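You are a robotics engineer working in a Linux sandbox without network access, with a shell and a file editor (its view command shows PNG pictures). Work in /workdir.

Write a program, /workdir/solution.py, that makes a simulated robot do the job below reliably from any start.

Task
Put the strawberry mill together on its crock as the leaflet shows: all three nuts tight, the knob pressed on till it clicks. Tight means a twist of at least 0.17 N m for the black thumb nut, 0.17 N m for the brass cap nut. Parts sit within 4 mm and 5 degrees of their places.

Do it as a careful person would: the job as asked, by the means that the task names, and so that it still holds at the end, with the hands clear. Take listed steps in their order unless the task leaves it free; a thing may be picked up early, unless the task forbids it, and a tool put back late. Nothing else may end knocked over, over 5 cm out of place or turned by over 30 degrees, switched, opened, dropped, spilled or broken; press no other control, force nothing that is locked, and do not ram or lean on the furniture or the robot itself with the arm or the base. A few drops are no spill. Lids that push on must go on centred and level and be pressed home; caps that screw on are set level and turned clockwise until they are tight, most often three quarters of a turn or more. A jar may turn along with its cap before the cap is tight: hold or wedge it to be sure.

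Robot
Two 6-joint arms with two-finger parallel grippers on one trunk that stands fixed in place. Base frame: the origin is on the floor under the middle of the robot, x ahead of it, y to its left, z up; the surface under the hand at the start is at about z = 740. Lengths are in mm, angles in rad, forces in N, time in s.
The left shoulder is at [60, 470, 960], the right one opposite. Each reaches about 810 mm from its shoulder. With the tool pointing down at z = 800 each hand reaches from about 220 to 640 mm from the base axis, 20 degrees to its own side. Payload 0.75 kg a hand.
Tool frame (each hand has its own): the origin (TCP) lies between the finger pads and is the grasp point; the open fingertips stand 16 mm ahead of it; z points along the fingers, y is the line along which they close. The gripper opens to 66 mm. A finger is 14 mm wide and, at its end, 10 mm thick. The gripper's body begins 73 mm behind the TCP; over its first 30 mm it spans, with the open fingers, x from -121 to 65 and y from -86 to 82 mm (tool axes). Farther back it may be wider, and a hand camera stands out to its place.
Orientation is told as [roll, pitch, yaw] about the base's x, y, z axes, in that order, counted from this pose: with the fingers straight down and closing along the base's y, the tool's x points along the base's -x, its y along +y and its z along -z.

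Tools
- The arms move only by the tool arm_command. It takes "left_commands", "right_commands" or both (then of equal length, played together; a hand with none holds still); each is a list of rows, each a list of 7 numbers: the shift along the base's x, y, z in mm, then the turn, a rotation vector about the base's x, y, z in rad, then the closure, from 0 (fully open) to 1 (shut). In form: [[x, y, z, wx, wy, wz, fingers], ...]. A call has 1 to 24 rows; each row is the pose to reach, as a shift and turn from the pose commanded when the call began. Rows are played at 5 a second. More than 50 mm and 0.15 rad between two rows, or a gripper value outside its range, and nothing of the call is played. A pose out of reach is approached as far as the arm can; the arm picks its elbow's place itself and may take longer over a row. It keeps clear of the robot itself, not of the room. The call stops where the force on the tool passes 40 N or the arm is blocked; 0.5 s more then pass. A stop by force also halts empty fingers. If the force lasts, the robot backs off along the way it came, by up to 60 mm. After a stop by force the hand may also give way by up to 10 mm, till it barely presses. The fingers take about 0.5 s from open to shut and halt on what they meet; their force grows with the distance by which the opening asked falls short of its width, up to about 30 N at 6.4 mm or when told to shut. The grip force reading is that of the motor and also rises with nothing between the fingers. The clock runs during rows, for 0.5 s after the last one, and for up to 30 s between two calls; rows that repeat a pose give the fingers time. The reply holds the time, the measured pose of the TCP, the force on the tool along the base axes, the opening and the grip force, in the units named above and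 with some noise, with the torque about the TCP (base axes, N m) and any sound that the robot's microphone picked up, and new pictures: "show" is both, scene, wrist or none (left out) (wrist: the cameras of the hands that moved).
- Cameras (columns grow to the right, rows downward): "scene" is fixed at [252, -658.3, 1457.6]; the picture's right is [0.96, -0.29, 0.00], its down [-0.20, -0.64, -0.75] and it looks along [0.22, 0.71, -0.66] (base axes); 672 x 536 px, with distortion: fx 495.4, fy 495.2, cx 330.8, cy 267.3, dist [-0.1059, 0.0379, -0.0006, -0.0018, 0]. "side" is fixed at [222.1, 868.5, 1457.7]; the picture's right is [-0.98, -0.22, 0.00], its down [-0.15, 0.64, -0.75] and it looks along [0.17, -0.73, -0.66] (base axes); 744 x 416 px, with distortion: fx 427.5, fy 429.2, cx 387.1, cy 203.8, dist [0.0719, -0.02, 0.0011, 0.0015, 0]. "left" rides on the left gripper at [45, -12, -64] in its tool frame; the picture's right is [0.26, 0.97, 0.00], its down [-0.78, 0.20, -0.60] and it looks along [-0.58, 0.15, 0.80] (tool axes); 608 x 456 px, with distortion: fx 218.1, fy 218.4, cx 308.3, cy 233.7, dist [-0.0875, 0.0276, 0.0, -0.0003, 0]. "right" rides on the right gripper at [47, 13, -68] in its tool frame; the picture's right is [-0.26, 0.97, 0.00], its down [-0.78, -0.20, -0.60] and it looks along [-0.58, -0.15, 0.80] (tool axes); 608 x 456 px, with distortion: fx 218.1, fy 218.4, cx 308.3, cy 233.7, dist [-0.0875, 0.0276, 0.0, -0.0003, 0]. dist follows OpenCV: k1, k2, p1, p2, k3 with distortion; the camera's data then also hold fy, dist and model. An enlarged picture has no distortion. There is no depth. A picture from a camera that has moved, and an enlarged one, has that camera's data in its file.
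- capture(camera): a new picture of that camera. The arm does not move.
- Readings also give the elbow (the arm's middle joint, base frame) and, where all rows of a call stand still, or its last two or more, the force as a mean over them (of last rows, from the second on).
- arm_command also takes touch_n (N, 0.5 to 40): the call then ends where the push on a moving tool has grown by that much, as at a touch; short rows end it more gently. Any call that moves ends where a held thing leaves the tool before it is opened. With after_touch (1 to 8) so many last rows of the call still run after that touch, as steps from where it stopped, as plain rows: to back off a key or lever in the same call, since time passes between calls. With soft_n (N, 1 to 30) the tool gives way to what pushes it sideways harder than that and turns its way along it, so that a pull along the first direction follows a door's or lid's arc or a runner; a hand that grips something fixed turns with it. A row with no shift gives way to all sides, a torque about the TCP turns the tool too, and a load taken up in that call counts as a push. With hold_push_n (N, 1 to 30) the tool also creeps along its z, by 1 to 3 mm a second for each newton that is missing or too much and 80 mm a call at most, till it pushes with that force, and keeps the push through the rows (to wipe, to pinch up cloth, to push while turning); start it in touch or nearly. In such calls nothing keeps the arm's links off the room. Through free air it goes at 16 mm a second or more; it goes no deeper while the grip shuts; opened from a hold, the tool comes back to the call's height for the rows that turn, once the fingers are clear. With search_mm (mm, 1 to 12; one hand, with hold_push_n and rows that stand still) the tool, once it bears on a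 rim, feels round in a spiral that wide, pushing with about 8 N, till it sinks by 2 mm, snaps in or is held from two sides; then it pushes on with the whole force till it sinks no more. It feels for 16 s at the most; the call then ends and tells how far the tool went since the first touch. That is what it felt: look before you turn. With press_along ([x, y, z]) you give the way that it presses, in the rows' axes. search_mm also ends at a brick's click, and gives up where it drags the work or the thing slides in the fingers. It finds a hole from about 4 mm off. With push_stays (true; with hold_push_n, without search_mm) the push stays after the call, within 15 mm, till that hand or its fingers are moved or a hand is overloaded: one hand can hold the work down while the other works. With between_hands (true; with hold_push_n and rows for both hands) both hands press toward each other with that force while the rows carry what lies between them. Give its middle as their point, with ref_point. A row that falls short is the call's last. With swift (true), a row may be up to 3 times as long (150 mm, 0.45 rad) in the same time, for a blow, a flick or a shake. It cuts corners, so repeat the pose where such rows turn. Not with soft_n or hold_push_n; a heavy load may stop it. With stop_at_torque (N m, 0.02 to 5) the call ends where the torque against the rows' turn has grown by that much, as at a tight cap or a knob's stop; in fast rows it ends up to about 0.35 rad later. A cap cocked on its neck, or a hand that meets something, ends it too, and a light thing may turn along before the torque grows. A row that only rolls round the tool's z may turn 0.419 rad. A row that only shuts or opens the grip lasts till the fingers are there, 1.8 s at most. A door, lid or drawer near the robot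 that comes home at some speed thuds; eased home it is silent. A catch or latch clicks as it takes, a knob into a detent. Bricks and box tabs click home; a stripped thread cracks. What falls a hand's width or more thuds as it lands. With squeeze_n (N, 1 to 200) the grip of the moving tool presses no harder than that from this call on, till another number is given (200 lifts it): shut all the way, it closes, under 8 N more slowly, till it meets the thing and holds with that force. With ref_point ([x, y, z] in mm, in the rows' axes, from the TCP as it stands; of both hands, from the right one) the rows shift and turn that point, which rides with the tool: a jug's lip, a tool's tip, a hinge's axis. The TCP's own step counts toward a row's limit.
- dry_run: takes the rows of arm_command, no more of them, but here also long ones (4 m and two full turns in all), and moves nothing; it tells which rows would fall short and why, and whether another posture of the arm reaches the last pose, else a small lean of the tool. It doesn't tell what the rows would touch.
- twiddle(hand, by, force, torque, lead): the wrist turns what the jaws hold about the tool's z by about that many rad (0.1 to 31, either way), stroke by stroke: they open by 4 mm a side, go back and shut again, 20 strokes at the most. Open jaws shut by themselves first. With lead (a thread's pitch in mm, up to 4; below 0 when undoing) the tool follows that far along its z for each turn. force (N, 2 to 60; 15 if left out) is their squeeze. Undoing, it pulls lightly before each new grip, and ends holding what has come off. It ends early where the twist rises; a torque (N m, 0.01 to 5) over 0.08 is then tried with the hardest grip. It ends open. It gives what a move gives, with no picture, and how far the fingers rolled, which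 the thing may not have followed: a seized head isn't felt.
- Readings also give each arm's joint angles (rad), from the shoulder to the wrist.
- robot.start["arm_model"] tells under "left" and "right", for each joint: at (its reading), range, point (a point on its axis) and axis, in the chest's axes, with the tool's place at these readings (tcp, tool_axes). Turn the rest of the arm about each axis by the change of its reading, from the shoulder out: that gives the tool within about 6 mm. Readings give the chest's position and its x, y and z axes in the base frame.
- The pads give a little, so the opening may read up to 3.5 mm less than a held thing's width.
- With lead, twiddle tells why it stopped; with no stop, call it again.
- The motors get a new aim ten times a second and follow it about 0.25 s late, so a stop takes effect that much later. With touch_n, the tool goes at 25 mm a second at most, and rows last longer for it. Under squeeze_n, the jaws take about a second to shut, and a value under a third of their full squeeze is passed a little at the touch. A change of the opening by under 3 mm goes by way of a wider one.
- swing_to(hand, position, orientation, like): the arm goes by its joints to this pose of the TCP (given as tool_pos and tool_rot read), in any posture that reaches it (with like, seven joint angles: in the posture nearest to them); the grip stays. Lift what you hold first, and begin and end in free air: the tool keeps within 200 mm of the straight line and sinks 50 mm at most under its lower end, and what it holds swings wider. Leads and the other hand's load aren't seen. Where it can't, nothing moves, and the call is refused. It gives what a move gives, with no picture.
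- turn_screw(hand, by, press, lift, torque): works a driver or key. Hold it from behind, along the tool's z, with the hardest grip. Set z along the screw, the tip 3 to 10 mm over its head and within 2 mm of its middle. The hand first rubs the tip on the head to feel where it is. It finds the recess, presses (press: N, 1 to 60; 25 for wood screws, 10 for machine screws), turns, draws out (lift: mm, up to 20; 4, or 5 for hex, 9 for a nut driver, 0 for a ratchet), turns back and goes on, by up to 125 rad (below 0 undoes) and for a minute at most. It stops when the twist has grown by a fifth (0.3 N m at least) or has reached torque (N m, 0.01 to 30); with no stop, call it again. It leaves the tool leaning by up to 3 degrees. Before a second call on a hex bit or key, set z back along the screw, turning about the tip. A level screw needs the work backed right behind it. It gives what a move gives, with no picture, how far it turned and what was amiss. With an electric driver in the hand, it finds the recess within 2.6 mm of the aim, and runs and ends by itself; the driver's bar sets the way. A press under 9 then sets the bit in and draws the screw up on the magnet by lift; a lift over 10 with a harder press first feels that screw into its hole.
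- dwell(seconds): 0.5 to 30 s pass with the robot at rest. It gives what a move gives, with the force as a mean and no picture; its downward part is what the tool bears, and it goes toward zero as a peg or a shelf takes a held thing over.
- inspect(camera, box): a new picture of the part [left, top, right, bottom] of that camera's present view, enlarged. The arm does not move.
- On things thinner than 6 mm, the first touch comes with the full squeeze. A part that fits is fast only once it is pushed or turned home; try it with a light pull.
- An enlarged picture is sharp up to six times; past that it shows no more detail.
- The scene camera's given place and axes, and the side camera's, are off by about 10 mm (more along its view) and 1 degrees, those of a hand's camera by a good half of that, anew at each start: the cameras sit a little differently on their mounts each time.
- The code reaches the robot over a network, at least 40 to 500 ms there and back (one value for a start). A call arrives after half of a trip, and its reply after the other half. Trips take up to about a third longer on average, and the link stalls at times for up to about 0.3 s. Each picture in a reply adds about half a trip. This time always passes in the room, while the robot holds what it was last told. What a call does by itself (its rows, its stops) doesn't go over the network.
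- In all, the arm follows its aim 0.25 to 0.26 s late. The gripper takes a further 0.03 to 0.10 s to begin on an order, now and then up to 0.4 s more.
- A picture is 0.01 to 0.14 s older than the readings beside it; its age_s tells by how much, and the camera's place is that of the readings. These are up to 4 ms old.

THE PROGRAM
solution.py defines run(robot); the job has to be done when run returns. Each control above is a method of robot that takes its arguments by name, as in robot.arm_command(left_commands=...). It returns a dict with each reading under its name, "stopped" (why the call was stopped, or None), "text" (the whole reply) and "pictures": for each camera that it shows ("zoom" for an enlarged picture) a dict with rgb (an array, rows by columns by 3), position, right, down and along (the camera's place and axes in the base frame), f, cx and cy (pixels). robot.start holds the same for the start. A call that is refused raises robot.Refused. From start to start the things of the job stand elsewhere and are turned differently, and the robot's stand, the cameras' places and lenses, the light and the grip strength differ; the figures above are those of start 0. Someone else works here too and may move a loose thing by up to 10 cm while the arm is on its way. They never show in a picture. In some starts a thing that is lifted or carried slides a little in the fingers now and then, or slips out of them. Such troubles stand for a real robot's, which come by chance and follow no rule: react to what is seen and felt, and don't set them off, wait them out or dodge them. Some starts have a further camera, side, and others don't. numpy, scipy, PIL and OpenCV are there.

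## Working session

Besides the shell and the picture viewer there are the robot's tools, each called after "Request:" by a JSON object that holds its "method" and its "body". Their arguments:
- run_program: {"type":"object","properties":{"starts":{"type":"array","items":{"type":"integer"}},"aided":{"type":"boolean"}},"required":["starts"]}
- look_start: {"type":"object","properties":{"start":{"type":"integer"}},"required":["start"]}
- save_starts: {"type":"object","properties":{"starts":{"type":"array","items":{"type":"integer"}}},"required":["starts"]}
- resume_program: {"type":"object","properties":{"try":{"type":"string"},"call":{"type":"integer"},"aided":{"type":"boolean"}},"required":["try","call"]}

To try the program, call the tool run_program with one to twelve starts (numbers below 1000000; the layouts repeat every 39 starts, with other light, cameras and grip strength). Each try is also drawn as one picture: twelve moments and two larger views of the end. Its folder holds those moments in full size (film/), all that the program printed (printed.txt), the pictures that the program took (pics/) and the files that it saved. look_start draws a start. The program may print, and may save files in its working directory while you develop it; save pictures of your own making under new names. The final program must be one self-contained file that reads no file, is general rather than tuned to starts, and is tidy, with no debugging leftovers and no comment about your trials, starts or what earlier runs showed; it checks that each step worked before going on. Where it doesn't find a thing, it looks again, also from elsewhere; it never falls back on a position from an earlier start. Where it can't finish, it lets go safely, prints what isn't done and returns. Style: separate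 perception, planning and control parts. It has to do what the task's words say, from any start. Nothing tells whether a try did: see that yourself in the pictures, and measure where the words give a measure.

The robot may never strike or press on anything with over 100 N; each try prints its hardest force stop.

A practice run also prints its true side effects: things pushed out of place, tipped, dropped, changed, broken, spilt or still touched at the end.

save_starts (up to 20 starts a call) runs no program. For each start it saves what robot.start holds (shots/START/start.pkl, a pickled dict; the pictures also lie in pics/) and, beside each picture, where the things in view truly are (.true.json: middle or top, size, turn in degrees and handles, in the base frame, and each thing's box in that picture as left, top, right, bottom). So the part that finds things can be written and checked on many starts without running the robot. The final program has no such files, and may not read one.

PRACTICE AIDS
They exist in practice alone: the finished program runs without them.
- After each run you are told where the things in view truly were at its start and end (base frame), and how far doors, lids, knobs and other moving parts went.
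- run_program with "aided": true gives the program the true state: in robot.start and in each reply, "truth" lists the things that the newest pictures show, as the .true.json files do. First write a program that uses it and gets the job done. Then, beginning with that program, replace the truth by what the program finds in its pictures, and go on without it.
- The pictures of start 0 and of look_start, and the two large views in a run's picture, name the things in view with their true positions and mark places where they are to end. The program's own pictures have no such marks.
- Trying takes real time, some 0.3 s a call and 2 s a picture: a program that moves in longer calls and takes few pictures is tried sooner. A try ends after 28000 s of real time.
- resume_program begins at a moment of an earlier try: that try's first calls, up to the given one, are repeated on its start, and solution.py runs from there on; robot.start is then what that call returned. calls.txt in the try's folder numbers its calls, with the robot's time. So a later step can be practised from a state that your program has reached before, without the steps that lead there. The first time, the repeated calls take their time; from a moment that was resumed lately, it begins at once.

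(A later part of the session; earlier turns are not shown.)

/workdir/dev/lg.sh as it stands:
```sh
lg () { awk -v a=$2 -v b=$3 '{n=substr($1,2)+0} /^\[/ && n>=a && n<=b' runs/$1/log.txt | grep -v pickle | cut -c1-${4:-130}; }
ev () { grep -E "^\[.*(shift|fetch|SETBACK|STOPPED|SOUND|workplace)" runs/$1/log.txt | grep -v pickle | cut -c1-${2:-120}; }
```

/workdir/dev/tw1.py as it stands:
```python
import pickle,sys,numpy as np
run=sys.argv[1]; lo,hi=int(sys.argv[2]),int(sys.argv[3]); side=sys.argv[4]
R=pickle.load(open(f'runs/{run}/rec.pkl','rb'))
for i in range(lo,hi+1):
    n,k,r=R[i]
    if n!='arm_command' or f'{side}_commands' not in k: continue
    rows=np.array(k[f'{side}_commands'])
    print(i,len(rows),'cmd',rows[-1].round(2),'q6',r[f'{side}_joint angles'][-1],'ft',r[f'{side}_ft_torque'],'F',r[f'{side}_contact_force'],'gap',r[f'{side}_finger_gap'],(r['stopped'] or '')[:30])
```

```bash
cd /workdir; source dev/lg.sh; python dev/tw1.py 040_start22 470 476 right | cut -c1-170; echo; lg 040_start13 292 312 140;  python dev/tw1.py 040_start13 296 306 right | cut -c1-170; python dev/tw1.py 040_start13 296 306 left | cut -c1-170; echo; lg 040_start10 108 130 140; python dev/tw1.py 040_start10 112 124 right | cut -c1-170;  python dev/tw1.py 040_start10 112 124 left | cut -c1-170
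```

```text
470 4 cmd [-4.140e+00 -1.740e+00 -2.851e+01 -1.000e-02 -1.000e-02 -0.000e+00
  2.900e-01] q6 0.672 ft [-0.01, 0.1, 0.02] F [1.3, 0.5, 2.8] gap 46.8 
471 2 cmd [ 3.01  0.    8.1   0.   -0.01  0.    0.29] q6 0.667 ft [0.03, -0.1, -0.06] F [-2.2, -0.1, -0.6] gap 46.8 
473 4 cmd [-2.260e+00 -3.450e+00 -2.329e+01  0.000e+00  1.000e-02 -0.000e+00
  2.900e-01] q6 0.667 ft [-0.43, 0.23, -0.09] F [-3.2, -1.4, 12.6] gap 47.1 
474 1 cmd [ 1.65  0.62 -1.35  0.   -0.    0.    0.29] q6 0.667 ft [-0.38, 0.05, -0.13] F [-10.7, -5.5, 14.9] gap 47.2 
476 3 cmd [ 1.530e+00  3.390e+00  1.128e+01  1.000e-02 -1.000e-02 -0.000e+00
  2.900e-01] q6 0.663 ft [-0.33, 0.19, -0.04] F [-0.9, -0.5, 5.5] gap 47.3 

[295] locate bar 0.66 400 [ 0.   0.5 -0.6  0.4  0.1  0. ] 0.13
[296] at 14 [-0.1 -0.3  0.4 -0.2 -0.2  0.1]
[297] locate bar 0.65 400 [-0.1 -0.1 -0.1  0.3 -0.1 -0. ] 0.14
[305] at 0 [-2.1  0.  -2.3  0.   0.2 -0.1]
[305] SETBACK bar the fingers do not get round the bar 
[308] fetch bar left 1.68 24.0 48 48
[311] locate bar 0.66 400 [0.1 0.4 0.2 0.4 0.1 0.1] 0.14
296 4 cmd [ 2.580e+00 -1.286e+01 -2.402e+01 -2.000e-02 -1.000e-02 -1.000e-02
  2.700e-01] q6 0.033 ft [0.13, 0.03, 0.0] F [-5.6, 12.1, 2.9] gap 47.7 
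298 3 cmd [  2.68  -5.35 -12.69  -0.    -0.     0.     0.27] q6 0.049 ft [0.0, 0.16, 0.01] F [-3.4, 8.8, 5.7] gap 47.3 
299 2 cmd [-0.05  5.1  -4.58  0.02  0.01 -0.    0.27] q6 0.035 ft [-0.17, 0.28, -0.01] F [-5.2, 9.8, 5.7] gap 47.3 
300 1 cmd [-2.07 -0.76 -0.9   0.   -0.   -0.    0.27] q6 0.035 ft [-0.15, 0.26, 0.0] F [-5.7, 11.3, 7.4] gap 47.3 
301 1 cmd [ 0.1  -0.16 -0.33 -0.   -0.   -0.    0.27] q6 0.035 ft [0.06, 0.35, 0.0] F [-2.4, 7.3, 7.5] gap 47.3 
302 2 cmd [-1.11  2.1  -3.    0.01  0.   -0.    0.27] q6 0.04 ft [0.04, 0.44, -0.09] F [0.4, 2.4, 7.6] gap 47.3 
303 1 cmd [-1.24  0.98 -1.29  0.01  0.   -0.    0.27] q6 0.035 ft [-0.19, 0.49, -0.01] F [-1.6, 4.9, 10.9] gap 47.6 
304 1 cmd [ 0.03  0.55 -0.6   0.    0.    0.    0.27] q6 0.037 ft [-0.04, 0.61, -0.13] F [1.2, 1.4, 8.8] gap 47.5 
305 2 cmd [ 0.59 -2.6   7.35 -0.01 -0.01 -0.01  0.27] q6 0.037 ft [-0.09, 0.34, -0.1] F [2.5, -3.6, 5.2] gap 47.5 
306 2 cmd [ 4.38 -1.44  5.14 -0.01 -0.01  0.01  0.27] q6 0.037 ft [0.1, 0.15, 0.02] F [3.6, -5.5, 1.3] gap 47.6 

[110] locate crank 0.55 400 [ 15.1  -2.5  -1.7  -0.8  57.8 165.7] 2.09
[110] world {'leaflet': [825.0, -10.0, 740.0], 'crock': [561.0, -7.0, 741.0], 'hopper': [713.0, 348.0, 744.0], 'bar': [596.0, -281.0, 755.0]
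[110] checkpoint map t 220.6 cpu 43 MB 276 19:26
[110] workplace [ 474. -116.] -1.22 7.1 now 87.84 5.19
[110] shift nut right 0.1 [ 550. -390.  744.]
[113] locate nut 0.76 270 [ 0.1 -0.2 -0.4 -0.3  0.   0. ] 0.16
[114] at 14 [-0.2 -1.2 -2.3 -0.3  0.2 -0.3]
[115] locate nut 0.76 273 [-0.1  0.2 -0.  -0.2  0.2  0. ] 0.09
[123] at 0 [ 0.   2.9  1.1  0.2 -0.1 -0.1]
[123] SETBACK hopper the fingers do not get round the nut 
[126] workplace [ 474. -116.] -1.22 7.1 now 87.84 5.19
[126] shift nut right 0.16 [ 550. -390.  744.]
[129] locate nut 0.81 294 [-0.1  0.1  0.3 -0.  -0.1 -0. ] 0.16
[130] at 14 [-1.2 -0.  -2.5 -0.2  0.3  0. ]
112 12 cmd [-1.1112e+02  4.6820e+01 -6.6840e+01 -1.0000e-02 -7.0000e-02  1.0700e+00
  2.9000e-01] q6 -0.827 ft [-0.06, 0.16, -0.13] F [10.1, 7.3, -3.2] gap 46.8 
114 5 cmd [ 5.000e-02 -4.990e+00 -4.183e+01 -1.000e-02  2.000e-02 -1.000e-02
  2.900e-01] q6 -0.838 ft [-0.04, -0.01, -0.06] F [-1.5, 0.4, 2.9] gap 46.8 
116 3 cmd [ 4.28e+00  1.70e-01 -1.30e+01  0.00e+00 -1.00e-02 -1.00e-02  2.90e-01] q6 -0.84 ft [0.01, 0.09, -0.03] F [-8.4, -5.8, 3.0] gap 46.8 
117 2 cmd [-1.26  2.19  4.09  0.01 -0.    0.01  0.29] q6 -0.841 ft [-0.1, 0.08, -0.06] F [0.7, 1.7, -1.5] gap 46.8 
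118 1 cmd [-0.46 -0.28  0.03 -0.    0.   -0.01  0.29] q6 -0.841 ft [-0.13, 0.07, 0.05] F [4.4, 3.2, -1.4] gap 46.8 
119 1 cmd [-0.48 -0.24 -0.03 -0.    0.   -0.    0.29] q6 -0.841 ft [-0.13, 0.08, 0.09] F [6.4, 4.5, -1.9] gap 46.8 
120 1 cmd [-0.21 -0.08 -0.11 -0.    0.   -0.    0.29] q6 -0.841 ft [-0.12, 0.04, 0.13] F [6.2, 4.7, -1.6] gap 46.8 
121 1 cmd [-0.23 -0.12 -0.01 -0.    0.    0.    0.29] q6 -0.841 ft [-0.13, 0.07, 0.1] F [5.3, 4.3, -1.8] gap 46.8 
122 1 cmd [-0.2  -0.09 -0.    0.    0.   -0.    0.29] q6 -0.841 ft [-0.1, 0.06, 0.11] F [6.9, 5.0, -2.4] gap 46.8 
123 1 cmd [ 0.65  1.85  1.45 -0.01 -0.01  0.    0.29] q6 -0.838 ft [0.12, -0.06, 0.06] F [-2.2, -1.8, -1.1] gap 46.8 
124 1 cmd [ 1.98 -0.58 -1.08 -0.    0.01 -0.    0.  ] q6 0.024 ft [-0.08, -0.06, -0.03] F [-5.6, 0.3, -2.3] gap 66.2 
```

```bash
cd /workdir; source dev/lg.sh; lg 040_start10 203 235 150; echo; lg 040_start15 636 668 200; echo; lg 040_start12 563 596 150
```

```text
[203] locate hopper 0.57 400 [-0.4 -0.  -0.2 -0.  -0.1  0.1] 0.31
[205] at 14 [-0.4  0.4 -1.8  0.  -0.  -0.3]
[206] locate hopper 0.49 400 [-0.2 -0.2  0.  -0.  -0.1  0.1] 0.2
[207] at 0 [ 0.   0.2  0.3 -0.2  0.1  0. ]
[208] shut 4.9 5.8
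[210] locate hopper 0.45 387 [ 2.7 -0.6 -1.9 -0.9 -1.  -0.6] 0.28
[210] grip 4.9 [41.93 84.61 53.63] [0.5 0.6]
[214] locate hopper 0.12 370 [-0.9 -1.6 -1.3 -4.8  1.5 -1.3] 0.28
[215] locate hopper 0.13 141 [ -1.    8.8 -12.   20.    4.7   7.2] 0.89
[215] SETBACK hopper the hopper is not in the fingers 
[219] locate hopper 0.13 376 [-0.5 -1.5 -1.1 -5.1  1.5 -0.4] 0.27
[220] locate hopper 0.15 170 [ -2.4   3.8 -14.8  15.2   9.3   3.4] 0.85
[223] down False [-0.5  0.7 39.2  0.4  0.6 -0.3] [-7. -0.  3.]
[224] down False [-2.1  1.3 25.9 -0.2  0.9  0.3] [-0. -0.  2.]
[225] down False [-0.9  1.  14.6 -0.1  0.7  0.1] [1. 0. 2.]
[226] down False [-1.8  0.8  3.3  0.1  0.8  0.2] [ 2. -0.  2.]
[227] down False [ 4.1  1.1  0.7  1.2 -0.2 -0.9] [-5. -1. 12.]
[228] down False [ 6.1  1.1  0.1  1.3 -0.4 -1.4] [-6. -1. 14.]
[229] down True [ 3.1  1.6  1.1  0.4 -0.3  0. ] [ 5. -0. -4.]
[235] workplace [ 471.98 -119.14] -1.62 5.14 now 5.14 5.04
[235] fetch hopper left 2.69 35.0 27.8 27.8

[636] down False [-0.7  0.2  8.4  0.2  0.2  0.1] [-1. -1.  1.]
[637] down False [-0.4  0.5  6.8  0.2  0.1  0.1] [2. 2. 2.]
[638] down True [-0.7 -1.   4.2 -0.2  0.2  0.1] [-1. -3.  1.]
[639] down False [ 0.2  0.4  3.3  0.2 -0.   0.2] [2. 4. 6.]
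[640] down True [ 0.2  0.3  3.2  0.1 -0.1  0.2] [ 0. -2.  6.]
[640] lowered crank 3.23
[649] hover [-0.3  0.6  6.6  0.2 -0.2  0.1]
[650] down False [-0.1  0.7  3.1  0.4 -0.3  0.1] [0. 3. 3.]
[651] down False [ 0.2  1.   3.   0.2 -0.1  0.1] [ -8. -10.   3.]
[652] down True [ 0.1  0.5  3.   0.  -0.   0.1] [-1. -3.  6.]
[652] lowered crank 2.99
[658] locate hopper 0.64 339 [ 0.2  0.2  0.5 -0.1  0.3 -0.1] 0.24
[658] locate crank 0.4 400 [ 0.1 -0.3  1.6 -8.   8.5 -0.4] 0.77
[658] seated crank 0.64 0.4 [-0.75 -0.17  7.13] 11.65 -0.22 [('crank', [355.0, -51.0, 871.0], 44.0, 15, [849.0, 894.0])]
[660] locate hopper 0.62 343 [-0.1  0.3 -0.4 -0.  -0.2 -0.5] 0.27
[660] locate crank 0.55 400 [ -0.4  -0.6  -1.6 -10.3  13.1   0.3] 0.77
[660] seated crank 0.62 0.55 [-1.3  -0.28  6.4 ] 16.67 0.73 [('crank', [355.0, -51.0, 871.0], 44.0, 15, [849.0, 894.0])]
[660] SETBACK crank the crank does not sit right 
[663] fetch crank right 0.18 12.0 42.2 42.2
[666] locate crank 0.46 400 [-0.1  0.4  0.4 -1.5  0.3 -0.1] 0.22
[667] at 14 [-0.4 -0.4  0.2 -0.1  0.   0.1]
[668] locate crank 0.43 400 [-0.1 -0.1 -0.3 -0.2 -0.6  0. ] 0.19

[563] nudge -2.91 0.31 0.55
[571] locate hopper+bar 0.03 400 [  0.4 -13.6   2.4  -0.    0.3   2.9] 0.26
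[572] locate hopper+bar 0.03 400 [ 12.8  22.1   6.7  -0.1  -0.1 -11.4] 0.33
[572] SETBACK nut the crock is not where it was 
[581] locate hopper+bar 0.42 400 [-0.9  0.1 -1.  -0.1  0.3 75.2] 1.32
[588] locate crank 0.34 400 [-2.6  7.2 -4.6 15.1 18.5 83.1] 2.08
[590] locate crank 0.36 400 [ -1.3  -5.6  -4.5  28.7   0.7 130.7] 2.21
[593] locate hopper+bar 0.42 375 [-0.1 -0.3 -0.6 -0.8 -0.3 -0.3] 0.35
```

```bash
cd /workdir; source dev/lg.sh; lg 040_start20 715 880 130 | grep -vE "down False|hover" | head -70
```

```text
[723] down True [-0.5 -0.1  6.7 -0.1  0.3  0. ] [1. 1. 3.]
[725] down True [-0.5 -0.1  6.4 -0.2  0.3  0. ] [-4. -3.  8.]
[725] lowered crank 6.37
[736] down True [ 1.6  0.8  7.7  0.2 -0.3 -0. ] [ 1. -0.  7.]
[736] lowered crank 7.69
[748] down True [ 0.7  1.3  7.6  0.2 -0.2 -0. ] [2. 4. 9.]
[748] lowered crank 7.59
[751] locate crank 0.45 400 [-0.1 -0.2  0.2  0.6 -2.5  0.1] 0.23
[751] grip 18.2 [-23.92  -0.17  15.49] [-2.5 -0.1]
[751] vantage 0.44 [0. 0. 0.]
[753] locate hopper+bar 0.42 191 [-0.1 -0.   0.1 -0.  -0.   0.1] 0.31
[755] locate paddle 0.62 108 [ 0.3 -0.1 -0.2  0.1  0.   0.2] 0.15
[757] locate crank 0.48 400 [ 0.1 -0.4 -0.1 -0.1  0.1 -0.1] 0.13
[757] grip 18.2 [-23.87  -0.27  15.55] [0.1 0.3]
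[758] locate paddle 0.57 103 [ 0.   0.  -0.2 -0.   0.1 -1.2] 0.18
[769] down True [-0.1  0.6  7.5  0.   0.  -0.1] [0. 2. 7.]
[769] lowered crank 7.55
[781] down True [ 0.2  0.9  8.4  0.3 -0.1 -0.2] [-3. -3.  6.]
[781] lowered crank 8.42
[793] down True [ 0.4  1.   8.2  0.2 -0.1 -0. ] [3. 4. 8.]
[793] lowered crank 8.21
[798] down True [ 0.8  0.9  7.2  0.2 -0.2 -0.1] [0. 4. 3.]
[798] lowered crank 7.24
[810] down True [ 0.5  1.2  7.9  0.4 -0.2 -0. ] [2. 2. 8.]
[810] lowered crank 7.88
[822] down True [ 0.6  0.6  5.8  0.1 -0.2 -0. ] [-1. -1.  8.]
[822] lowered crank 5.82
[823] SETBACK crank the crank does not go in 
[828] locate crank 0.43 400 [-0.4 -0.3 -0.  -0.3 -3.2 -0.3] 0.28
[828] grip 18.2 [-23.81  -0.41  14.37] [-2.8  1. ]
[840] down True [ 1.5 -0.1  0.5 -0.  -0.4  0.1] [-2. -1.  7.]
[845] fetch crank right 0.18 0.0 42.2 42.2
[849] locate crank 0.64 400 [-1.  -0.  -0.1 -1.   0.3 -0. ] 0.2
[852] at 14 [-1.4 -0.3 -0.9 -0.3  0.4  0.1]
[853] locate crank 0.65 400 [-0.1  0.  -0.4 -0.5 -0.2 -0. ] 0.17
[855] at 0 [-0.6  0.2  0.3 -0.  -0.1 -0.1]
[856] shut 18.1 20.2
[858] locate crank 0.65 400 [-0.4  0.3 -0.  -0.1 -0.3 -0.1] 0.22
[858] grip 18.1 [27.55 -0.26 17.13] [0.1 0.3]
[861] locate crank 0.54 400 [-0.3 -0.4  0.3 -0.1  0.1 -0. ] 0.22
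[861] grip 18.1 [27.74 -0.23 16.89] [-0.   0.7]
[861] vantage 0.44 [0. 0. 0.]
[863] locate hopper+bar 0.37 284 [ 0.2 -0.1  0.   0.4 -0.4 -1.2] 0.23
[866] locate paddle 0.42 362 [-0.5  0.1  2.2  0.2 -0.2 -0.1] 0.19
[870] locate crank 0.54 400 [-0.1 -0.4 -0.  -0.1  0.1  0. ] 0.13
[870] grip 18.1 [27.79 -0.27 16.74] [-0.4  0.2]
[871] locate paddle 0.47 368 [-0.3 -0.2  0.8 -0.1 -0.4  9.2] 0.2
```

```bash
cd /workdir; for d in runs/039_start* runs/040_start*; do echo -n "${d#runs/}: "; awk '/fetch crank/{on=1} /checkpoint cra|fetch cap|shift cap/{on=0} on && $2=="locate" && $3=="paddle" {gsub(/[\[\]]/," "); printf("P(%s,%s|%s %s %s y%s) ",$4,$5,$6,$7,$8,$11)} on && $2=="lowered"{printf("%s ",$4)} on && $2=="SETBACK" && !/pickle/ {printf("SB ")} on && $2=="seated"{printf("T%s ",$0~/crank/?$(NF-10):"")}' $d/log.txt | cut -c1-330; echo; done; sed -n '/def crank_shape/,/^def /p;/def paddle_shape/,/^def /p' src/15_parts.py; sed -n '/^GRASPS/,/^CRANK_HOLD/p' src/40_plan.py
```

```text
039_start1: P(0.48,332|0.1 0.1 0. y-0.8) P(0.53,374|0.2 0.2 -0.3 y0.) -0.37 T1.19] 

039_start2: P(0.62,289|-0.2 1.2 -0.1 y-1.) P(0.64,290|0.2 0.2 -0.3 y-0.1) -2.57 T2.24] 

039_start4: P(0.34,204|-1.4 0.2 -0.4 y-2.2) P(0.4,193|-0.8 -0.5 0.6 y0.3) -1.02 T0.55] 

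039_start5: 
039_start6: P(0.53,329|0.9 0.9 0. y2.) P(0.5,364|0. -0.3 -0.2 y-0.2) 5.14 -2.67 T1.82] 

039_start7: 
039_start8: SB P(0.62,43|0.2 0.4 -0.9 y-13.3) P(0.69,89|0.6 -0.5 1.2 y8.4) -1.85 T-0.46] 

039_start9: P(0.55,351|0.3 0.9 0.4 y-5.7) P(0.6,315|0.4 0.2 -0.2 y0.3) -1.22 T2.63] 

040_start10: P(0.56,345|-0.6 1.6 -0.6 y-5.2) P(0.57,292|-0.3 0. 0.3 y0.) -0.76 T1.68] 

040_start11: P(0.54,365|-0.8 0.5 0.3 y1.9) P(0.58,296|0.4 -0.6 -0.3 y-0.5) 1.63 T0.86] 

040_start12: SB SB SB SB P(0.58,221|1.6 -1. 0.5 y2.5) P(0.57,268|-0.3 0. 0. y-0.1) 4.98 4.23 P(0.64,202|0. -0.7 0.1 y-0.8) P(0.56,241|-0.2 -0.1 -0.1 y0.1) -2.16 T0.87] 

040_start13: P(0.53,307|-0.3 0.4 -0.3 y-4.6) P(0.57,310|-0.1 -0. -0. y0.1) 6.98 6.23 P(0.54,298|1.9 -0.7 0.5 y1.9) P(0.53,322|-0.2 -0.2 0. y0.) -2.32 T0.69] 

040_start15: P(0.42,290|-0.7 0.7 4. y5.4) P(0.43,309|0.1 -0.2 -1.1 y-2.3) 3.23 2.99 T7.13] T] SB P(0.46,299|0.7 -0.6 -2.5 y1.2) P(0.53,266|-0.1 0.2 -0.3 y-0.) -1.85 T3.42] 

040_start16: P(0.34,59|-2.5 1.2 3. y-3.5) P(0.37,93|-0.2 0. 0.6 y1.3) 1.24 T-2.21] 

040_start17: P(0.38,214|-2.7 -0.1 -1.3 y-1.) P(0.43,187|-0.1 0. 0.8 y0.2) 7.13 -0.66 T2.74] 

040_start18: P(0.61,302|-0.1 -0.7 -0.6 y-1.4) P(0.6,340|0.3 0.1 0.3 y-0.) -1.5 T2.57] 

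040_start19: P(0.77,122|2.3 -0.2 0.2 y-1.1) P(0.72,132|-0. 0.2 -0.5 y-0.1) -1.6 T0.36] 

040_start20: P(0.56,95|1.9 -1.4 -1.3 y-5.5) P(0.57,98|-0.1 0. -0.3 y0.3) 7.26 8.39 P(0.58,113|-0.2 0.1 -0.1 y0.8) P(0.55,109|-0.2 0.6 0.1 y-0.9) 7.75 6.93 7.52 6.37 7.69 7.59 P(0.62,108|0.3 -0.1 -0.2 y0.2) P(0.57,103|0. 0. -0.2 y-1.2) 7.55 8.42 8.21 7.24 7.88 5.82 SB P(0.42,362|-0.5 0.1 2.2 y-0.1) P(0.47,368|-0.3 -0.2 0.8 y9.2) -2.26 T2.65] 

040_start21: SB P(0.46,154|-1.2 -0. -0.2 y0.3) P(0.47,146|-0.1 -0.2 1.3 y0.9) -3.72 T0.13] 

040_start22: P(0.57,139|-0.3 -0.1 -0.5 y-4.2) P(0.49,129|-0.2 -0.4 -0.1 y0.4) 6.77 -0.88 T-1.03] 

def paddle_shape():
    s = Shape(0.7, np.pi)
    s.ring(10.3, 24)
    s.wall(10.3, 6, 10.3, 24, weight=0.5)
    s.rod(10.3, 0, 24)
    s.wall(6, 24, 6, 52)
    s.ring(6, 52, weight=0.5)
    s.rod(6, 0, 52)
    corners = hexagon(9.6, -30 * DEG)
    s.outline(corners, 60)
    s.prism(corners, 51, 60)
    for x, y in corners:
        s.path([(x, y, 52), (x, y, 60)])
    s.pin(2.85, 60, 67, 0.8)
    for start in (0, np.pi):
        rim = np.c_[arc(42, start, start + 120.5 * DEG, 13), np.linspace(3, 19, 13)]
        hub = rim * (0.25, 0.25, 1)
        s.path([hub[0], *rim, hub[-1]], DARK)
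        for k in range(0, 12, 2):
            patch = np.vstack([rim[k:k + 3], hub[k:k + 3]])
            s.hull(np.vstack([patch - (0, 0, 0.5), patch - (0, 0, 3)]))
    return s


def bar_shape():
def crank_shape():
    """The origin lies in the hexagon hole, and x points to the pin."""
    s = Shape(0.6, 2 * np.pi)
    half = arc(8.1, 0, 88.6 * DEG, 5, (58.0, 1.1)) + arc(5.25, 88.6 * DEG, np.pi, 5, (-5.9, 5.6))
    corners = half + [(x, -y) for x, y in half[::-1]]
    s.outline(corners, 8, COOL)
    s.outline(corners, 0, weight=0.3)
    s.outline(hexagon(10.35, 30 * DEG), 8, -COOL)
    s.prism(corners, 0, 8, [(0, 0, 5.4)])
    s.pin(4.0, 8, 26, 1.7, at=(CRANK_ARM, 0))
    return s


def peg_shape(radius, height, chamfer):
```

```bash
cd /workdir; cat src/20_fit.py src/70_scout.py
```

```text
# =============================================================================
# Perception
# =============================================================================

class Picture:
    """One camera picture, with the pose at which the camera is taken to be."""

    def __init__(self, data, frame=None):
        self.rgb = np.asarray(data['rgb'])
        self.height, self.width = self.rgb.shape[:2]
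        self.focal = np.array([data['f'], data.get('fy', data['f'])], float)
        self.centre = np.array([data['cx'], data['cy']], float)
        self.distortion = np.array(data['dist'], float) if 'dist' in data else None
        axes = np.column_stack([data['right'], data['down'], data['along']])
        self.told = pose(data['position'], Rotation.from_matrix(axes).as_matrix())
        self.frame = self.told if frame is None else frame
        self._tones = {}

    @property
    def eye(self):
        return self.frame[:3, 3]

    def project(self, points):
        """Pixels of points; those behind the camera land far outside the picture."""
        local = (np.asarray(points, float) - self.eye) @ self.frame[:3, :3]
        depth = local[..., 2]
        x, y = local[..., 0] / np.maximum(depth, 1e-3), local[..., 1] / np.maximum(depth, 1e-3)
        if self.distortion is not None:
            k1, k2, p1, p2 = self.distortion[:4]
            r2 = np.minimum(x * x + y * y, 4.0)
            gain = 1 + k1 * r2 + k2 * r2 * r2
            x, y = (x * gain + 2 * p1 * x * y + p2 * (r2 + 2 * x * x),
                    y * gain + p1 * (r2 + 2 * y * y) + 2 * p2 * x * y)
        pixels = np.stack([x, y], -1) * self.focal + self.centre
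        return np.where(depth[..., None] > 1, np.clip(pixels, -1e4, 1e4), -1e4)

    def rays(self, pixels):
        flat = (np.asarray(pixels, float).reshape(-1, 1, 2) - self.centre) / self.focal
        if self.distortion is not None:
            flat = cv2.undistortPointsIter(flat, np.eye(3), self.distortion, None, None,
                                           (cv2.TERM_CRITERIA_COUNT, 30, 0))
        flat = flat.reshape(-1, 2)
        return unit(np.c_[flat, np.ones(len(flat))] @ self.frame[:3, :3].T)

    def shows(self, pixels, margin=2):
        return ((pixels >= margin) & (pixels <= (self.width - 1 - margin, self.height - 1 - margin))).all(-1)

    def pixels_per_mm(self, point):
        return self.focal[0] / max((point - self.eye) @ self.frame[:3, 2], 20.0)

    def tones(self, blur):
        """Brightness and two colour contrasts, on a scale that is fair to dark things."""
        if blur not in self._tones:
            r, g, b = cv2.split(np.log(cv2.GaussianBlur(self.rgb.astype(np.float32), (0, 0), blur) + 30))
            self._tones[blur] = cv2.merge([(r + g + b) / 3, 0.9 * (r - b), 0.9 * (r - g)])
        return self._tones[blur]

    def sample(self, image, pixels):
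        pixels = pixels.astype(np.float32)
        return cv2.remap(image, pixels[..., 0], pixels[..., 1], cv2.INTER_LINEAR, borderMode=cv2.BORDER_REPLICATE)


class Body:
    """A shape at a pose."""

    def __init__(self, shape, frame):
        self.shape, self.frame = shape, frame

    def hides(self, points, eye):
        back = inverse(self.frame)
        return self.shape.hides(carry(back, points), carry(back, eye))

    def distances(self, points, most):
        """How far the points are from the surface, up to a limit."""
        tree, local = self.shape.surface(), carry(inverse(self.frame), points)
        near = np.all((local > tree.mins - most) & (local < tree.maxes + most), axis=1)
        found = np.full(len(points), float(most))
        found[near] = np.minimum(tree.query(local[near], distance_upper_bound=most)[0], most)
        return found

    def moved(self, move):
        return Body(self.shape, move @ self.frame)

    @property
    def middle(self):
        return carry(self.frame, self.shape.middle)


def visible_edges(picture, bodies, blockers=(), limit=500):
    """Samples of the bodies' edges that the picture should show."""
    found = []
    for body in bodies:
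        rows = body.shape.edges_from(carry(inverse(body.frame), picture.eye))
        found.append(np.c_[carry(body.frame, rows[:, :3]), rows[:, 3:6] @ body.frame[:3, :3].T, rows[:, 6:]])
    found = np.vstack(found)
    found = found[picture.shows(picture.project(found[:, :3]), 3)]
    found = found[np.abs(np.sum(unit(found[:, :3] - picture.eye) * found[:, 3:6], 1)) < 0.97]
    found = thinned(found, 2 * limit)
    for body in [*blockers, *bodies]:
        found = found[~body.hides(found[:, :3], picture.eye)]
    return thinned(found, limit)


def thinned(rows, limit):
    return rows if len(rows) <= limit else rows[np.linspace(0, len(rows) - 1, limit).astype(int)]


def pixel_normals(picture, edges):
    pixels = picture.project(edges[:, :3])
    along = unit(picture.project(edges[:, :3] + 0.1 * edges[:, 3:6]) - pixels)
    return pixels, np.c_[-along[:, 1], along[:, 0]]


def edge_jacobian(picture, edges, centre):
    """How far each edge moves across itself in the picture with a shift and a turn about centre."""
    pixels, normals = pixel_normals(picture, edges)
    gradient = np.column_stack([np.sum((picture.project(edges[:, :3] + 0.05 * axis) - pixels) * normals, 1) / 0.05
                                for axis in np.eye(3)])
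    return np.c_[gradient, np.cross(edges[:, :3] - centre, gradient)]


def vagueness(picture, bodies, blockers):
    """How ill a picture would tell where the ends of the mill's ears are, in mm."""
    edges, centre = visible_edges(picture, bodies, blockers, 2000), bodies[0].middle
    jacobian = edge_jacobian(picture, edges, centre)
    spread = np.linalg.inv(jacobian.T @ jacobian / 10 + loosely(5, 1 * DEG, 3 * DEG))
    return float(np.sqrt(np.diag(spread) @ (1, 1, 1, 0, 0, STUD_X ** 2)))


EDGE_HALF = 0.035


def agreement(change, cues):
    """1 where a change of colour goes the cue's way, 0 where it goes against it."""
    return np.clip(0.6 + np.sum(change * cues, -1) / 0.06, 0, 1) + 0.3 * ~np.any(cues, axis=-1)


def edges_across(picture, pixels, normals, cues, reach, blur, most=6):
    """Edges met along each normal: their offsets in pixels and their clearness from 0 to 1."""
    step = max(0.5, blur / 2)
    count = int(reach / step) + 3
    offsets = np.arange(-count, count + 1) * step
    line = pixels[:, None] + offsets[None, :, None] * normals[:, None]
    aside = np.c_[normals[:, 1], -normals[:, 0]][:, None] * 1.6 * blur
    left, middle, right = (picture.sample(picture.tones(blur), line + k * aside) for k in (-1, 0, 1))
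    change = np.gradient((left + middle + right) / 3, step, axis=1) * blur * 2.5
    slope = np.linalg.norm(change, axis=2)
    askew = np.linalg.norm(right - left, axis=2) / 3.2 * 2.5
    a, b, c = slope[:, :-2], slope[:, 1:-1], slope[:, 2:]
    strength = np.maximum(b - 1.5 * askew[:, 1:-1], 0)
    clearness = strength ** 2 / (strength ** 2 + EDGE_HALF ** 2) * (0.7 + 0.3 * strength / (strength + 0.2))
    clearness *= agreement(change[:, 1:-1], cue_vectors(cues)[:, None])
    clearness *= (b >= a) & (b > c) & picture.shows(line[:, 1:-1], 1)
    place = offsets[1:-1] + step * 0.5 * (a - c) / np.minimum(a - 2 * b + c, -1e-9) * (clearness > 0)
    best = np.argsort(-clearness, axis=1)[:, :most]
    return np.take_along_axis(place, best, 1), np.take_along_axis(clearness, best, 1)


class EdgeEvidence:
    """The edges found in one picture near the predicted edges of some bodies."""

    def __init__(self, picture, bodies, blockers, centre, reach_mm, limit):
        edges = visible_edges(picture, bodies, blockers, limit)
        self.points, self.weights, self.count = edges[:, :3], edges[:, 6], len(edges)
        if self.count < 8:
            return
        depth = np.maximum((self.points - picture.eye) @ picture.frame[:3, 2], 20)
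        self.scale = picture.focal[0] / depth
        reach = float(np.clip(reach_mm * np.median(self.scale), 3, 60))
        blur = 0.8 if reach < 9 else 1.3 if reach < 22 else 2.2
        pixels, normals = pixel_normals(picture, edges)
        self.offsets, self.clearness = edges_across(picture, pixels, normals, edges[:, 7], reach, blur)
        self.jacobian = edge_jacobian(picture, edges, centre)

    def pull(self, move, spread_mm):
        """For a trial move: each sample's miss in pixels, its support and its spread in pixels."""
        spread = np.maximum(spread_mm * self.scale, 0.7)
        miss = self.offsets - (self.jacobian @ move)[:, None]
        near = self.clearness * np.exp(-0.5 * (miss / spread[:, None]) ** 2)
        total = near.sum(1)
        return (near * miss).sum(1) / (total + 1e-9), near.max(1), spread


class Fit:
    """The outcome of fitting: the move that was found and how well the edges agree."""

    def __init__(self, move, score, count, information, centre):
        self.move, self.score, self.count = move, score, count
        self.information, self.centre = information, centre


def refine(views, bodies, centre, prior, reach, finest=0.15, limit=400, start=None):
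    """Move the bodies together till their edges lie on the pictures' edges.

    views holds (picture, blocking bodies); prior is the 6 x 6 information matrix
    of the move, a shift and a turn about centre.
    """
    total = np.zeros(6) if start is None else np.array(start, float)
    reaches = [reach]
    while reaches[-1] > 5 * finest:
        reaches.append(reaches[-1] / 2.2)
    score, count, information = 0.0, 0, prior
    for reach in reaches + reaches[-1:]:
        move = move_about(centre, total)
        moved = [b.moved(move) for b in bodies]
        evidence = [EdgeEvidence(p, moved, blockers, centre + total[:3], reach, limit) for p, blockers in views]
        evidence = [e for e in evidence if e.count >= 8]
        if not evidence:
            return Fit(move, 0.0, 0, 0 * prior, centre)
        step = np.zeros(6)
        for spread in np.geomspace(reach / 2, max(reach / 4.5, finest), 7):
            information, push = prior.copy(), -prior @ (total + step)
            for e in evidence:
                miss, support, pixels = e.pull(step, spread)
                weight = e.weights * support / (support + 0.15) / pixels ** 2 * min(1.0, 80 / e.count)
                information += e.jacobian.T @ (e.jacobian * weight[:, None])
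                push += e.jacobian.T @ (weight * miss)
            step += np.linalg.solve(information, push)
        total = np.r_[total[:3] + step[:3], turn_of(turn(step[3:]) @ turn(total[3:]))]
        count = sum(e.count for e in evidence)
        score = (sum(e.weights @ e.pull(step, 1.5 * finest)[1] for e in evidence)
                 / sum(e.weights.sum() for e in evidence))
    return Fit(move_about(centre, total), float(score), count, information - prior, centre + total[:3])


def loosely(shift, tilt, yaw=None, axis=UP):
    """Information matrix for a move of about this shift, tilt of the axis and turn about it."""
    along = np.outer(axis, axis)
    information = np.zeros((6, 6))
    information[:3, :3] = np.diag(np.ones(3) / np.square(shift))
    information[3:, 3:] = (np.eye(3) - along) / tilt ** 2 + along / (yaw or tilt) ** 2
    return information


class EdgeMaps:
    """How well each pixel of a shrunk picture suits an edge of a given cue and direction."""

    def __init__(self, picture, shrink, span):
        tones = picture.tones(0.8)
        if shrink > 1:
            tones = cv2.resize(tones, None, fx=1 / shrink, fy=1 / shrink, interpolation=cv2.INTER_AREA)
        self.gx, self.gy = (cv2.Sobel(tones, cv2.CV_32F, *order) / 4 for order in ((1, 0), (0, 1)))
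        xx, yy, xy = (self.gx * self.gx).sum(2), (self.gy * self.gy).sum(2), (self.gx * self.gy).sum(2)
        energy = np.hypot(xx - yy, 2 * xy)
        self.angle = 0.5 * np.arctan2(2 * xy, xx - yy)
        self.clearness = energy / (energy + (2.2 * EDGE_HALF) ** 2)
        self.span, self.made = span, {}

    def windows(self, cue, direction):
        """Indexed by row and column, the square of the map around that pixel."""
        key = (abs(cue), (direction + 8 * (cue < 0)) % (16 if cue else 8))
        if key not in self.made:
            angle = key[1] * np.pi / 8
            match = self.clearness * np.exp(-0.5 * (wrap(self.angle - angle, np.pi) / (14 * DEG)) ** 2)
            match = match * agreement(self.gx * np.cos(angle) + self.gy * np.sin(angle), CUES[key[0]])
            wide = cv2.dilate(match.astype(np.float32), np.ones((3, 3), np.uint8))
            wide = cv2.GaussianBlur(wide, (0, 0), 1.0) - cv2.blur(wide, (21, 21)) * 0.5
            self.made[key] = np.lib.stride_tricks.sliding_window_view(
                np.pad(wide, (self.span, self.span + 2)), (2 * self.span + 1,) * 2)
        return self.made[key]


def spaced(limit, step, period=None):
    """Values from -limit to limit, or right round if that covers the period."""
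    if period and 2 * limit >= period:
        count = int(np.ceil(period / step))
        return wrap(np.arange(count) * period / count, period)
    count = int(limit / step + 0.6)
    return np.arange(-count, count + 1) * step


class Doubt:
    """How far a thing may be from where it is expected: across and along the view, tilted and turned."""

    def __init__(self, shift, depth=3.0, tilt=0.4 * DEG, yaw=3 * DEG, pivot=None):
        self.shift, self.depth, self.tilt, self.yaw, self.pivot = shift, depth, tilt, yaw, pivot


def trial_moves(picture, bodies, blockers, centre, doubt, size, grain):
    """The turns and depths worth trying, each with the edges that would then be seen."""
    axis, sight = bodies[0].frame[:3, 2], centre - picture.eye
    step = 2.5 * grain / size
    tilts = [(a, b, 0) for a, b in itertools.product(spaced(doubt.tilt, 2 * step), repeat=2)
             if np.hypot(a, b) < doubt.tilt + step]
    shown, edges = None, None
    for yaw in spaced(doubt.yaw, step, bodies[0].shape.period) if bodies[0].shape.period else [0]:
        if shown is None or abs(yaw - shown) > 12 * DEG:
            shown, move = yaw, move_about(centre, np.r_[0, 0, 0, axis * yaw])
            edges = visible_edges(picture, [b.moved(move) for b in bodies], blockers, 140)
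        for tilt, depth in itertools.product(tilts, spaced(doubt.depth, step * norm(sight))):
            lean = move_about(centre, np.r_[unit(sight) * depth, bodies[0].frame[:3, :3] @ tilt])
            rest = lean @ move_about(centre, np.r_[0, 0, 0, axis * (yaw - shown)])
            if len(edges) >= 12:
                yield rest @ move, np.c_[carry(rest, edges[:, :3]), edges[:, 3:6] @ rest[:3, :3].T, edges[:, 6:]]


def search(picture, trials, centre, reach, grain, keep):
    """Slide each trial's edges across the picture; give the moves that match best."""
    shrink = max(1, int(grain * picture.pixels_per_mm(centre)))
    span = int(np.ceil(reach * picture.pixels_per_mm(centre) / shrink))
    maps = EdgeMaps(picture, shrink, span)
    middle, found = picture.project(centre), []
    for move, edges in trials:
        pixels, normals = pixel_normals(picture, edges)
        directions = np.round(np.arctan2(normals[:, 1], normals[:, 0]) / (np.pi / 8)).astype(int)
        scores = np.zeros((2 * span + 1,) * 2, np.float32)
        for k in np.flatnonzero(picture.shows(pixels)):
            column, row = ((pixels[k] + 0.5) / shrink).astype(int)
            scores += np.float32(edges[k, 6]) * maps.windows(int(edges[k, 7]), directions[k])[row, column]
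        scores /= edges[:, 6].sum()
        peaks = np.argwhere(scores == cv2.dilate(scores, np.ones((5, 5), np.uint8)))
        found += [(scores[v, u], u, v, move) for v, u in peaks[np.argsort(-scores[tuple(peaks.T)])[:2]]]
    moves = []
    for _, u, v, move in sorted(found, key=lambda f: -f[0])[:keep]:
        ray = picture.rays(middle + shrink * np.array([u - span, v - span]))[0]
        moves.append(turned_about(move, picture.eye, turn_between(centre - picture.eye, ray)))
    return moves


def locate(picture, bodies, blockers, doubt):
    """Find some bodies, as one rigid whole, near where they are expected."""
    points = np.vstack([carry(b.frame, b.shape.edges[:, :3]) for b in bodies])
    shown = points[picture.shows(picture.project(points))]
    axis = bodies[0].frame[:3, 2]
    centre = bodies[0].middle if doubt.pivot is None else doubt.pivot
    if doubt.yaw < 10 * DEG and bodies[0].shape.period and len(shown):
        centre = shown.mean(0)
    best = Fit(np.eye(4), 0.0, 0, np.zeros((6, 6)), centre)
    if len(shown) < 12 or not picture.shows(picture.project(centre), -picture.width):
        return best
    size = np.sqrt(np.mean(np.sum((shown - centre) ** 2, 1))) * 1.2
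    pixel = 1 / picture.pixels_per_mm(centre)
    grain = max(np.clip(size / 45, 0.4, 1.6), pixel, doubt.shift / 40, size * doubt.tilt / 14)
    prior = loosely(doubt.shift, doubt.tilt / 2, doubt.yaw / 2, axis)
    sight = unit(centre - picture.eye)
    prior[:3, :3] += np.outer(sight, sight) * ((2 / doubt.depth) ** 2 - doubt.shift ** -2.0)
    trials = trial_moves(picture, bodies, blockers, centre, doubt, size, grain)
    for move in search(picture, trials, centre, doubt.shift, grain, 8 if doubt.tilt > 10 * DEG else 4):
        start = np.r_[carry(move, centre) - centre, turn_of(move)]
        if doubt.yaw > 10 * DEG or doubt.tilt > 10 * DEG:
            lead = move_about(centre, np.r_[0, 0, 0, start[3:] if doubt.tilt > 10 * DEG else axis * (start[3:] @ axis)])
            start = difference(lead, move, centre)
        else:
            lead = np.eye(4)
        fit = refine([(picture, blockers)], [b.moved(lead) for b in bodies], centre, prior,
                     2.5 * grain, max(0.12, 0.4 * pixel), start=start)
        fit.move = fit.move @ lead
        best = max(best, fit, key=lambda f: f.score)
    return best


# =============================================================================
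# Finding things
# =============================================================================

# Where a hand stops to survey the table: reach from its shoulder, turn towards the middle and lean, in degrees.
SURVEYS = (((300, 0, -10), (530, 15, 0), (530, 42, 0), (400, 45, -10), (300, 22, -10)),
           ((260, -20, -20), (500, -8, 10), (570, 25, 20), (560, 52, 20), (430, 62, -5), (380, 30, -15)))
# The things that the arms are calibrated on: their heights, and views as distance, lean, sway and roll.
CROCK_VIEWS = ((150, 10, 0, 0), (110, 25, 0, 70))
TRAY_VIEWS = ((190, 0, 0, 0), (150, 30, 0, 0), (130, 15, 15, 80), (130, 15, -15, -80), (120, 15, 0, 150))
LANDMARKS = dict(crock=(TABLE, CROCK_VIEWS), hopper=(TABLE + TRAY_FLOOR, TRAY_VIEWS), bar=(TABLE + 16, TRAY_VIEWS))


class Scout(Workshop):
    """Calibrates the arms and keeps the world's picture true."""

    def __init__(self, robot):
        super().__init__(robot)
        self.pictures = []      # the latest survey
        self.calibrated = False

    def survey(self, stations):
        self.pictures = []
        for arm in self.arms:
            self.park(self.other(arm))
            arm.set_gap(FULL_GAP)
            for reach, inward, lean in stations:
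                way = -np.sign(arm.shoulder[1]) * inward * DEG
                station = pose((*(arm.shoulder + reach * heading(way))[:2], TABLE + 270), pointing(way, lean * DEG))
                if self.planner.route(arm, station):
                    self.travel(arm, station)
                    self.pictures.append(arm.photograph())

    def top_view(self, pictures):
        for picture in pictures:
            arm = self.arms[picture.side == 'right']
            picture.frame, picture.free = arm.calibration.tool(picture.joints) @ arm.calibration.mount, arm.clear_view
        return TopView(pictures)

    def usable(self, arm):
        """The survey's pictures that suit an arm: till both are calibrated, only its own."""
        return [p for p in self.pictures if self.calibrated or p.side == arm.side]

    def map_fixtures(self, pictures):
        view = self.top_view(pictures)
        self.world.table = view.table()
        if self.calibrated or 'leaflet' not in self.world.things:
            self.world.put('leaflet', view.leaflet(self.world.others('leaflet')))
        for name, frame in view.trays().items() if self.calibrated else ():
            self.world.put(name, frame)

    def view_from(self, arm, point, distance, lean=0, sway=0, roll=0):
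        """Move a hand to where its camera sees a point; False if it can't."""
        tool = self.planner.viewpoint(arm, point, distance, lean * DEG, sway * DEG, roll * DEG)
        if tool is None or self.planner.route(arm, tool) is None:
            return False
        self.travel(arm, tool)
        return True

    def examine(self, arm, name, place):
        """Look closely at a place for a part.  If it is there, note its pose and give the fit."""
        world, shape = self.world, SHAPES[name]
        names = [n for n in self.mill if n in world.things] if name == 'crock' else []
        rest = dict(crock=0, bar=8, crank=6).get(name, 0)
        height = world.support(place) + rest if self.calibrated else LANDMARKS[name][0]
        guess = pose((*(place - shape.middle)[:2], height))
        if not self.view_from(arm, carry(guess, shape.middle), 170 if name in LANDMARKS else 130, 10 * (name == 'crock')):
            return None
        doubt = Doubt(20, 10, dict(crank=40, bar=8, hopper=8).get(name, 3) * DEG, np.pi)
        if name in LANDMARKS:
            doubt = Doubt(35, 10, doubt.tilt, np.pi) if self.calibrated else Doubt(50, 20, 7 * DEG, np.pi)
        bodies = [Body(shape, guess)]
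        if len(names) > 1:
            move = guess @ inverse(world.frame('crock'))
            bodies = [world.things[n].moved(move) for n in names if n in ('hopper', 'bar')]
        fit = self.sight(arm, bodies, doubt, [] if names else self.in_view(arm))
        fit.frame = fit.move @ guess
        taken = [b for n, b in world.things.items() if n not in (name, *names) and n.split()[-1] in LOOKS]
        least = POOR_FIT if len(names) > 1 else GOOD_FIT - 0.08 * (name in LANDMARKS)
        if fit.score < least or any(norm(b.middle - carry(fit.frame, shape.middle)) < 18 for b in taken):
            return None
        frame = levelled(name, fit.frame)
        if names:
            old = world.frame('crock')
            yaw = yaw_of(old) + wrap(yaw_of(frame) - yaw_of(old), np.pi)
            world.move(names, standing(*frame[:2, 3], TABLE, yaw) @ inverse(old))
        else:
            world.put(name, frame)
        return fit

    def searches(self, name, arm):
        """Sets of pictures to search for a part, each with the number of places worth a closer look."""
        near = self.missing.get(name)
        if near is None:
            yield self.usable(arm), 1 if self.calibrated else 3
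            near = self.missing.get(name)
        if near is not None:
            arm, pictures = arm or self.planner.nearest(near), []
            arm.set_gap(FULL_GAP)
            for along in (-70, 50):
                point = np.array([*near[:2], TABLE + 60 * (name == 'crock')]) + along * heading(bearing(near - arm.shoulder))
                if self.view_from(arm, point, 220):
                    pictures.append(arm.photograph())
            yield pictures, 2
        for stations in SURVEYS[::-1]:
            self.survey(stations)
            yield self.usable(arm), 4

    def find(self, name, arm=None, rounds=4):
        """Search for a part: on the map, round its last place, then in new surveys.  Give the fit, or None."""
        world = self.world
        skipped = self.mill if name == 'crock' else [name]
        if name != 'crock':
            world.things.pop(name, None)
        look, lift = ('hopper', 60) if name == 'crock' and len(self.mill) > 1 else (name, 0)
        for pictures, count in itertools.islice(self.searches(name, arm), rounds):
            known = [body for other, body in world.things.items() if other not in skipped and 'tray' not in other]
            for place in self.top_view(pictures).candidates(look, known, world.table, lift)[:count] if pictures else ():
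                fit = self.examine(arm or self.planner.nearest(place), name, place)
                if fit:
                    self.missing.pop(name, None)
                    return fit
                self.missing.setdefault(name, place)
        return None

    def calibrate(self):
        """Learn the arms' errors from views of the crock and of the large part on each arm's tray."""
        sightings, labels = [], {}
        for arm, own in zip(self.arms, ('hopper', 'bar')):
            pictures = self.usable(arm)
            arm.clear_view = cv2.dilate(finger_mask(pictures), np.ones((15, 15), np.uint8)) == 0
            if not find_mount(arm.calibration, pictures, arm.gap):
                print(f'The {arm.side} camera does not show its fingers clearly.')
            self.map_fixtures(pictures)
            for name in ('crock', own):
                height, views = LANDMARKS[name]
                for distance, lean, sway, roll in views:
                    roll *= np.sign(arm.shoulder[1]) if name == 'crock' else 1
                    fit = None
                    if name in labels:
                        if not self.view_from(arm, self.world.things[name].middle, distance, lean, sway, roll):
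                            continue
                        known = sum(s.calibration is arm.calibration for s in sightings) > 3
                        doubt = Doubt(20, 10, 3 * DEG, 4 * DEG) if known else Doubt(45, 20, 7 * DEG, 9 * DEG)
                        fit = self.sight(arm, [self.world.things[name]], doubt)
                        fit.frame = fit.move @ self.world.frame(name)
                        if fit.score < GOOD_FIT - 0.1:
                            self.missing[name], fit = self.world.frame(name)[:3, 3], None
                    if fit is None:
                        fit = self.find(name, arm)
                        if fit is None:
                            raise Setback(f'the {name} is not to be found')
                        if name not in labels or norm(fit.frame[:2, 3] - places[labels[name]][:2, 3]) > 50:
                            labels[name] = (name, len(sightings))
                    sightings.append(Sighting(arm.calibration, labels[name], height, fit.frame, fit))
                    places = adjust(sightings)
                    for seen, label in labels.items():
                        self.world.put(seen, places[label])
            self.park(arm)
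        self.calibrated = True
        log('misfits', [round(s.misfit) for s in sightings], labels)  #dev

    def explore(self):
        """Calibrate the arms and find the fixtures and the parts, the plainest ones first."""
        if not self.calibrated:
            self.survey(SURVEYS[0])
            self.calibrate()
        self.map_fixtures(self.pictures)
        for name in ('sieve', 'paddle', 'knob', 'cap', 'nut', 'second nut', 'crank'):
            if name not in self.world.things:
                self.find(name, rounds=3)
```

```bash
cd /workdir; grep -E "slipped|not in the fingers" runs/0[3-4]*/log.txt | cut -c1-130; source dev/lg.sh; lg 040_start12 868 900 150; lg 040_start12 922 945 150; lg 040_start12 1064 1090 150
```

```text
runs/039_start5/log.txt:[337] SETBACK nut the nut is not in the fingers 
runs/039_start6/log.txt:[345] SETBACK sieve the sieve is not in the fingers 
runs/040_start10/log.txt:[215] SETBACK hopper the hopper is not in the fingers 
runs/040_start12/log.txt:[881] SETBACK crank the crank is not in the fingers 
runs/040_start12/log.txt:[882] SETBACK crank the crank slipped out of the fingers 
runs/040_start12/log.txt:[929] SETBACK crank the crank is not in the fingers 
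runs/040_start12/log.txt:[930] SETBACK crank the crank slipped out of the fingers 
runs/040_start12/log.txt:[1071] SETBACK cap the cap slipped out of the fingers 
runs/040_start16/log.txt:[792] SETBACK cap the cap is not in the fingers 
[869] fetch crank left 0.3 0.0 42.2 42.2
[874] locate crank 0.69 400 [ -2.5   0.8 -16.1   0.6  -0.5  -0.6] 0.21
[875] at 14 [ 0.  -1.   0.9 -0.2 -0.3  0.1]
[876] locate crank 0.68 400 [ 0.2 -0.1  0.4  0.3 -0.2 -0.1] 0.17
[877] at 0 [ 0.7 -0.2  0.1 -0.3  0.1 -0. ]
[878] shut 18.1 20.2
[880] locate crank 0.37 343 [-4.2 -4.  -5.4 -1.3 -0.4  4. ] 0.24
[881] locate crank 0.76 383 [ -2.4   1.6 -27.    1.8   0.4   4.3] 1.1
[881] SETBACK crank the crank is not in the fingers 
[882] STOPPED arm_command stopped in row 1 (left hand): the held thing left the tool; the commanded pose is now the measured one
[882] SETBACK crank the crank slipped out of the fingers 
[895] locate crank 0.74 400 [ 15.    1.6 -10.1  10.7  -2.3   3.4] 2.07
[895] shift crank right 2.71 [320. -40. 740.]
[898] locate crank 0.59 400 [-0.5 -1.   3.7 -7.   1.1  0.4] 0.22
[899] at 14 [-0.2  1.2  0.8 -0.3 -0.   0.2]
[900] locate crank 0.72 400 [-0.5  0.  -0.1 -0.3 -0.5 -0.1] 0.18
[922] at 14 [ 0.6  0.8 -0.6 -0.2 -0.2 -0.2]
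[923] locate crank 0.69 400 [-0.   0.2  0.  -0.  -0.5 -0.1] 0.18
[925] at 0 [ 0.6  0.2  0.1 -0.2 -0.2  0.3]
[926] shut 17.9 20.2
[928] locate crank 0.16 281 [-4.3 -4.2 -2.2  2.1 -1.2  7.1] 0.3
[929] locate crank 0.39 326 [ -4.   -5.2 -13.  -19.7 -15.9   7.4] 0.99
[929] SETBACK crank the crank is not in the fingers 
[930] STOPPED arm_command stopped in row 1 (left hand): the held thing left the tool; the commanded pose is now the measured one
[930] SETBACK crank the crank slipped out of the fingers 
[943] locate crank 0.71 400 [ -8.8   6.  -13.2  -4.  -18.7 161.1] 2.39
[943] shift crank left 2.72 [300.   0. 740.]
[1064] at 14 [ 0.7 -1.1 -0.6 -0.7 -0.2  0.3]
[1065] locate cap 0.75 378 [-0.1 -0.1  0.4  0.  -0.1 -0. ] 0.1
[1067] at 0 [-0.1  0.3 -0.2 -0.1 -0.   0.1]
[1068] shut 21.7 23
[1070] locate cap 0.66 361 [ 0.4  1.5  0.   0.5 -0.1 -0. ] 0.11
[1070] grip 21.7 [ 0.25  0.34 22.24] [-0.2 -0.4]
[1071] STOPPED arm_command stopped in row 8 (right hand): the held thing left the tool; the commanded pose is now the measured one
[1071] SETBACK cap the cap slipped out of the fingers 
[1083] locate cap 0.74 400 [ 1.1  1.1 -0.   0.  -0.2 -0.7] 0.12
[1083] fetch cap left 0.1 0.0 45 45
[1087] locate cap 0.77 400 [-0.1  0.5 -0.1  0.2  0.1 -0. ] 0.11
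[1089] at 14 [ 0.3 -0.3  0.8 -0.3  0.2  0.2]
[1090] locate cap 0.76 384 [ 0.4 -0.8  0.6  0.1  0.1 -0. ] 0.13
```

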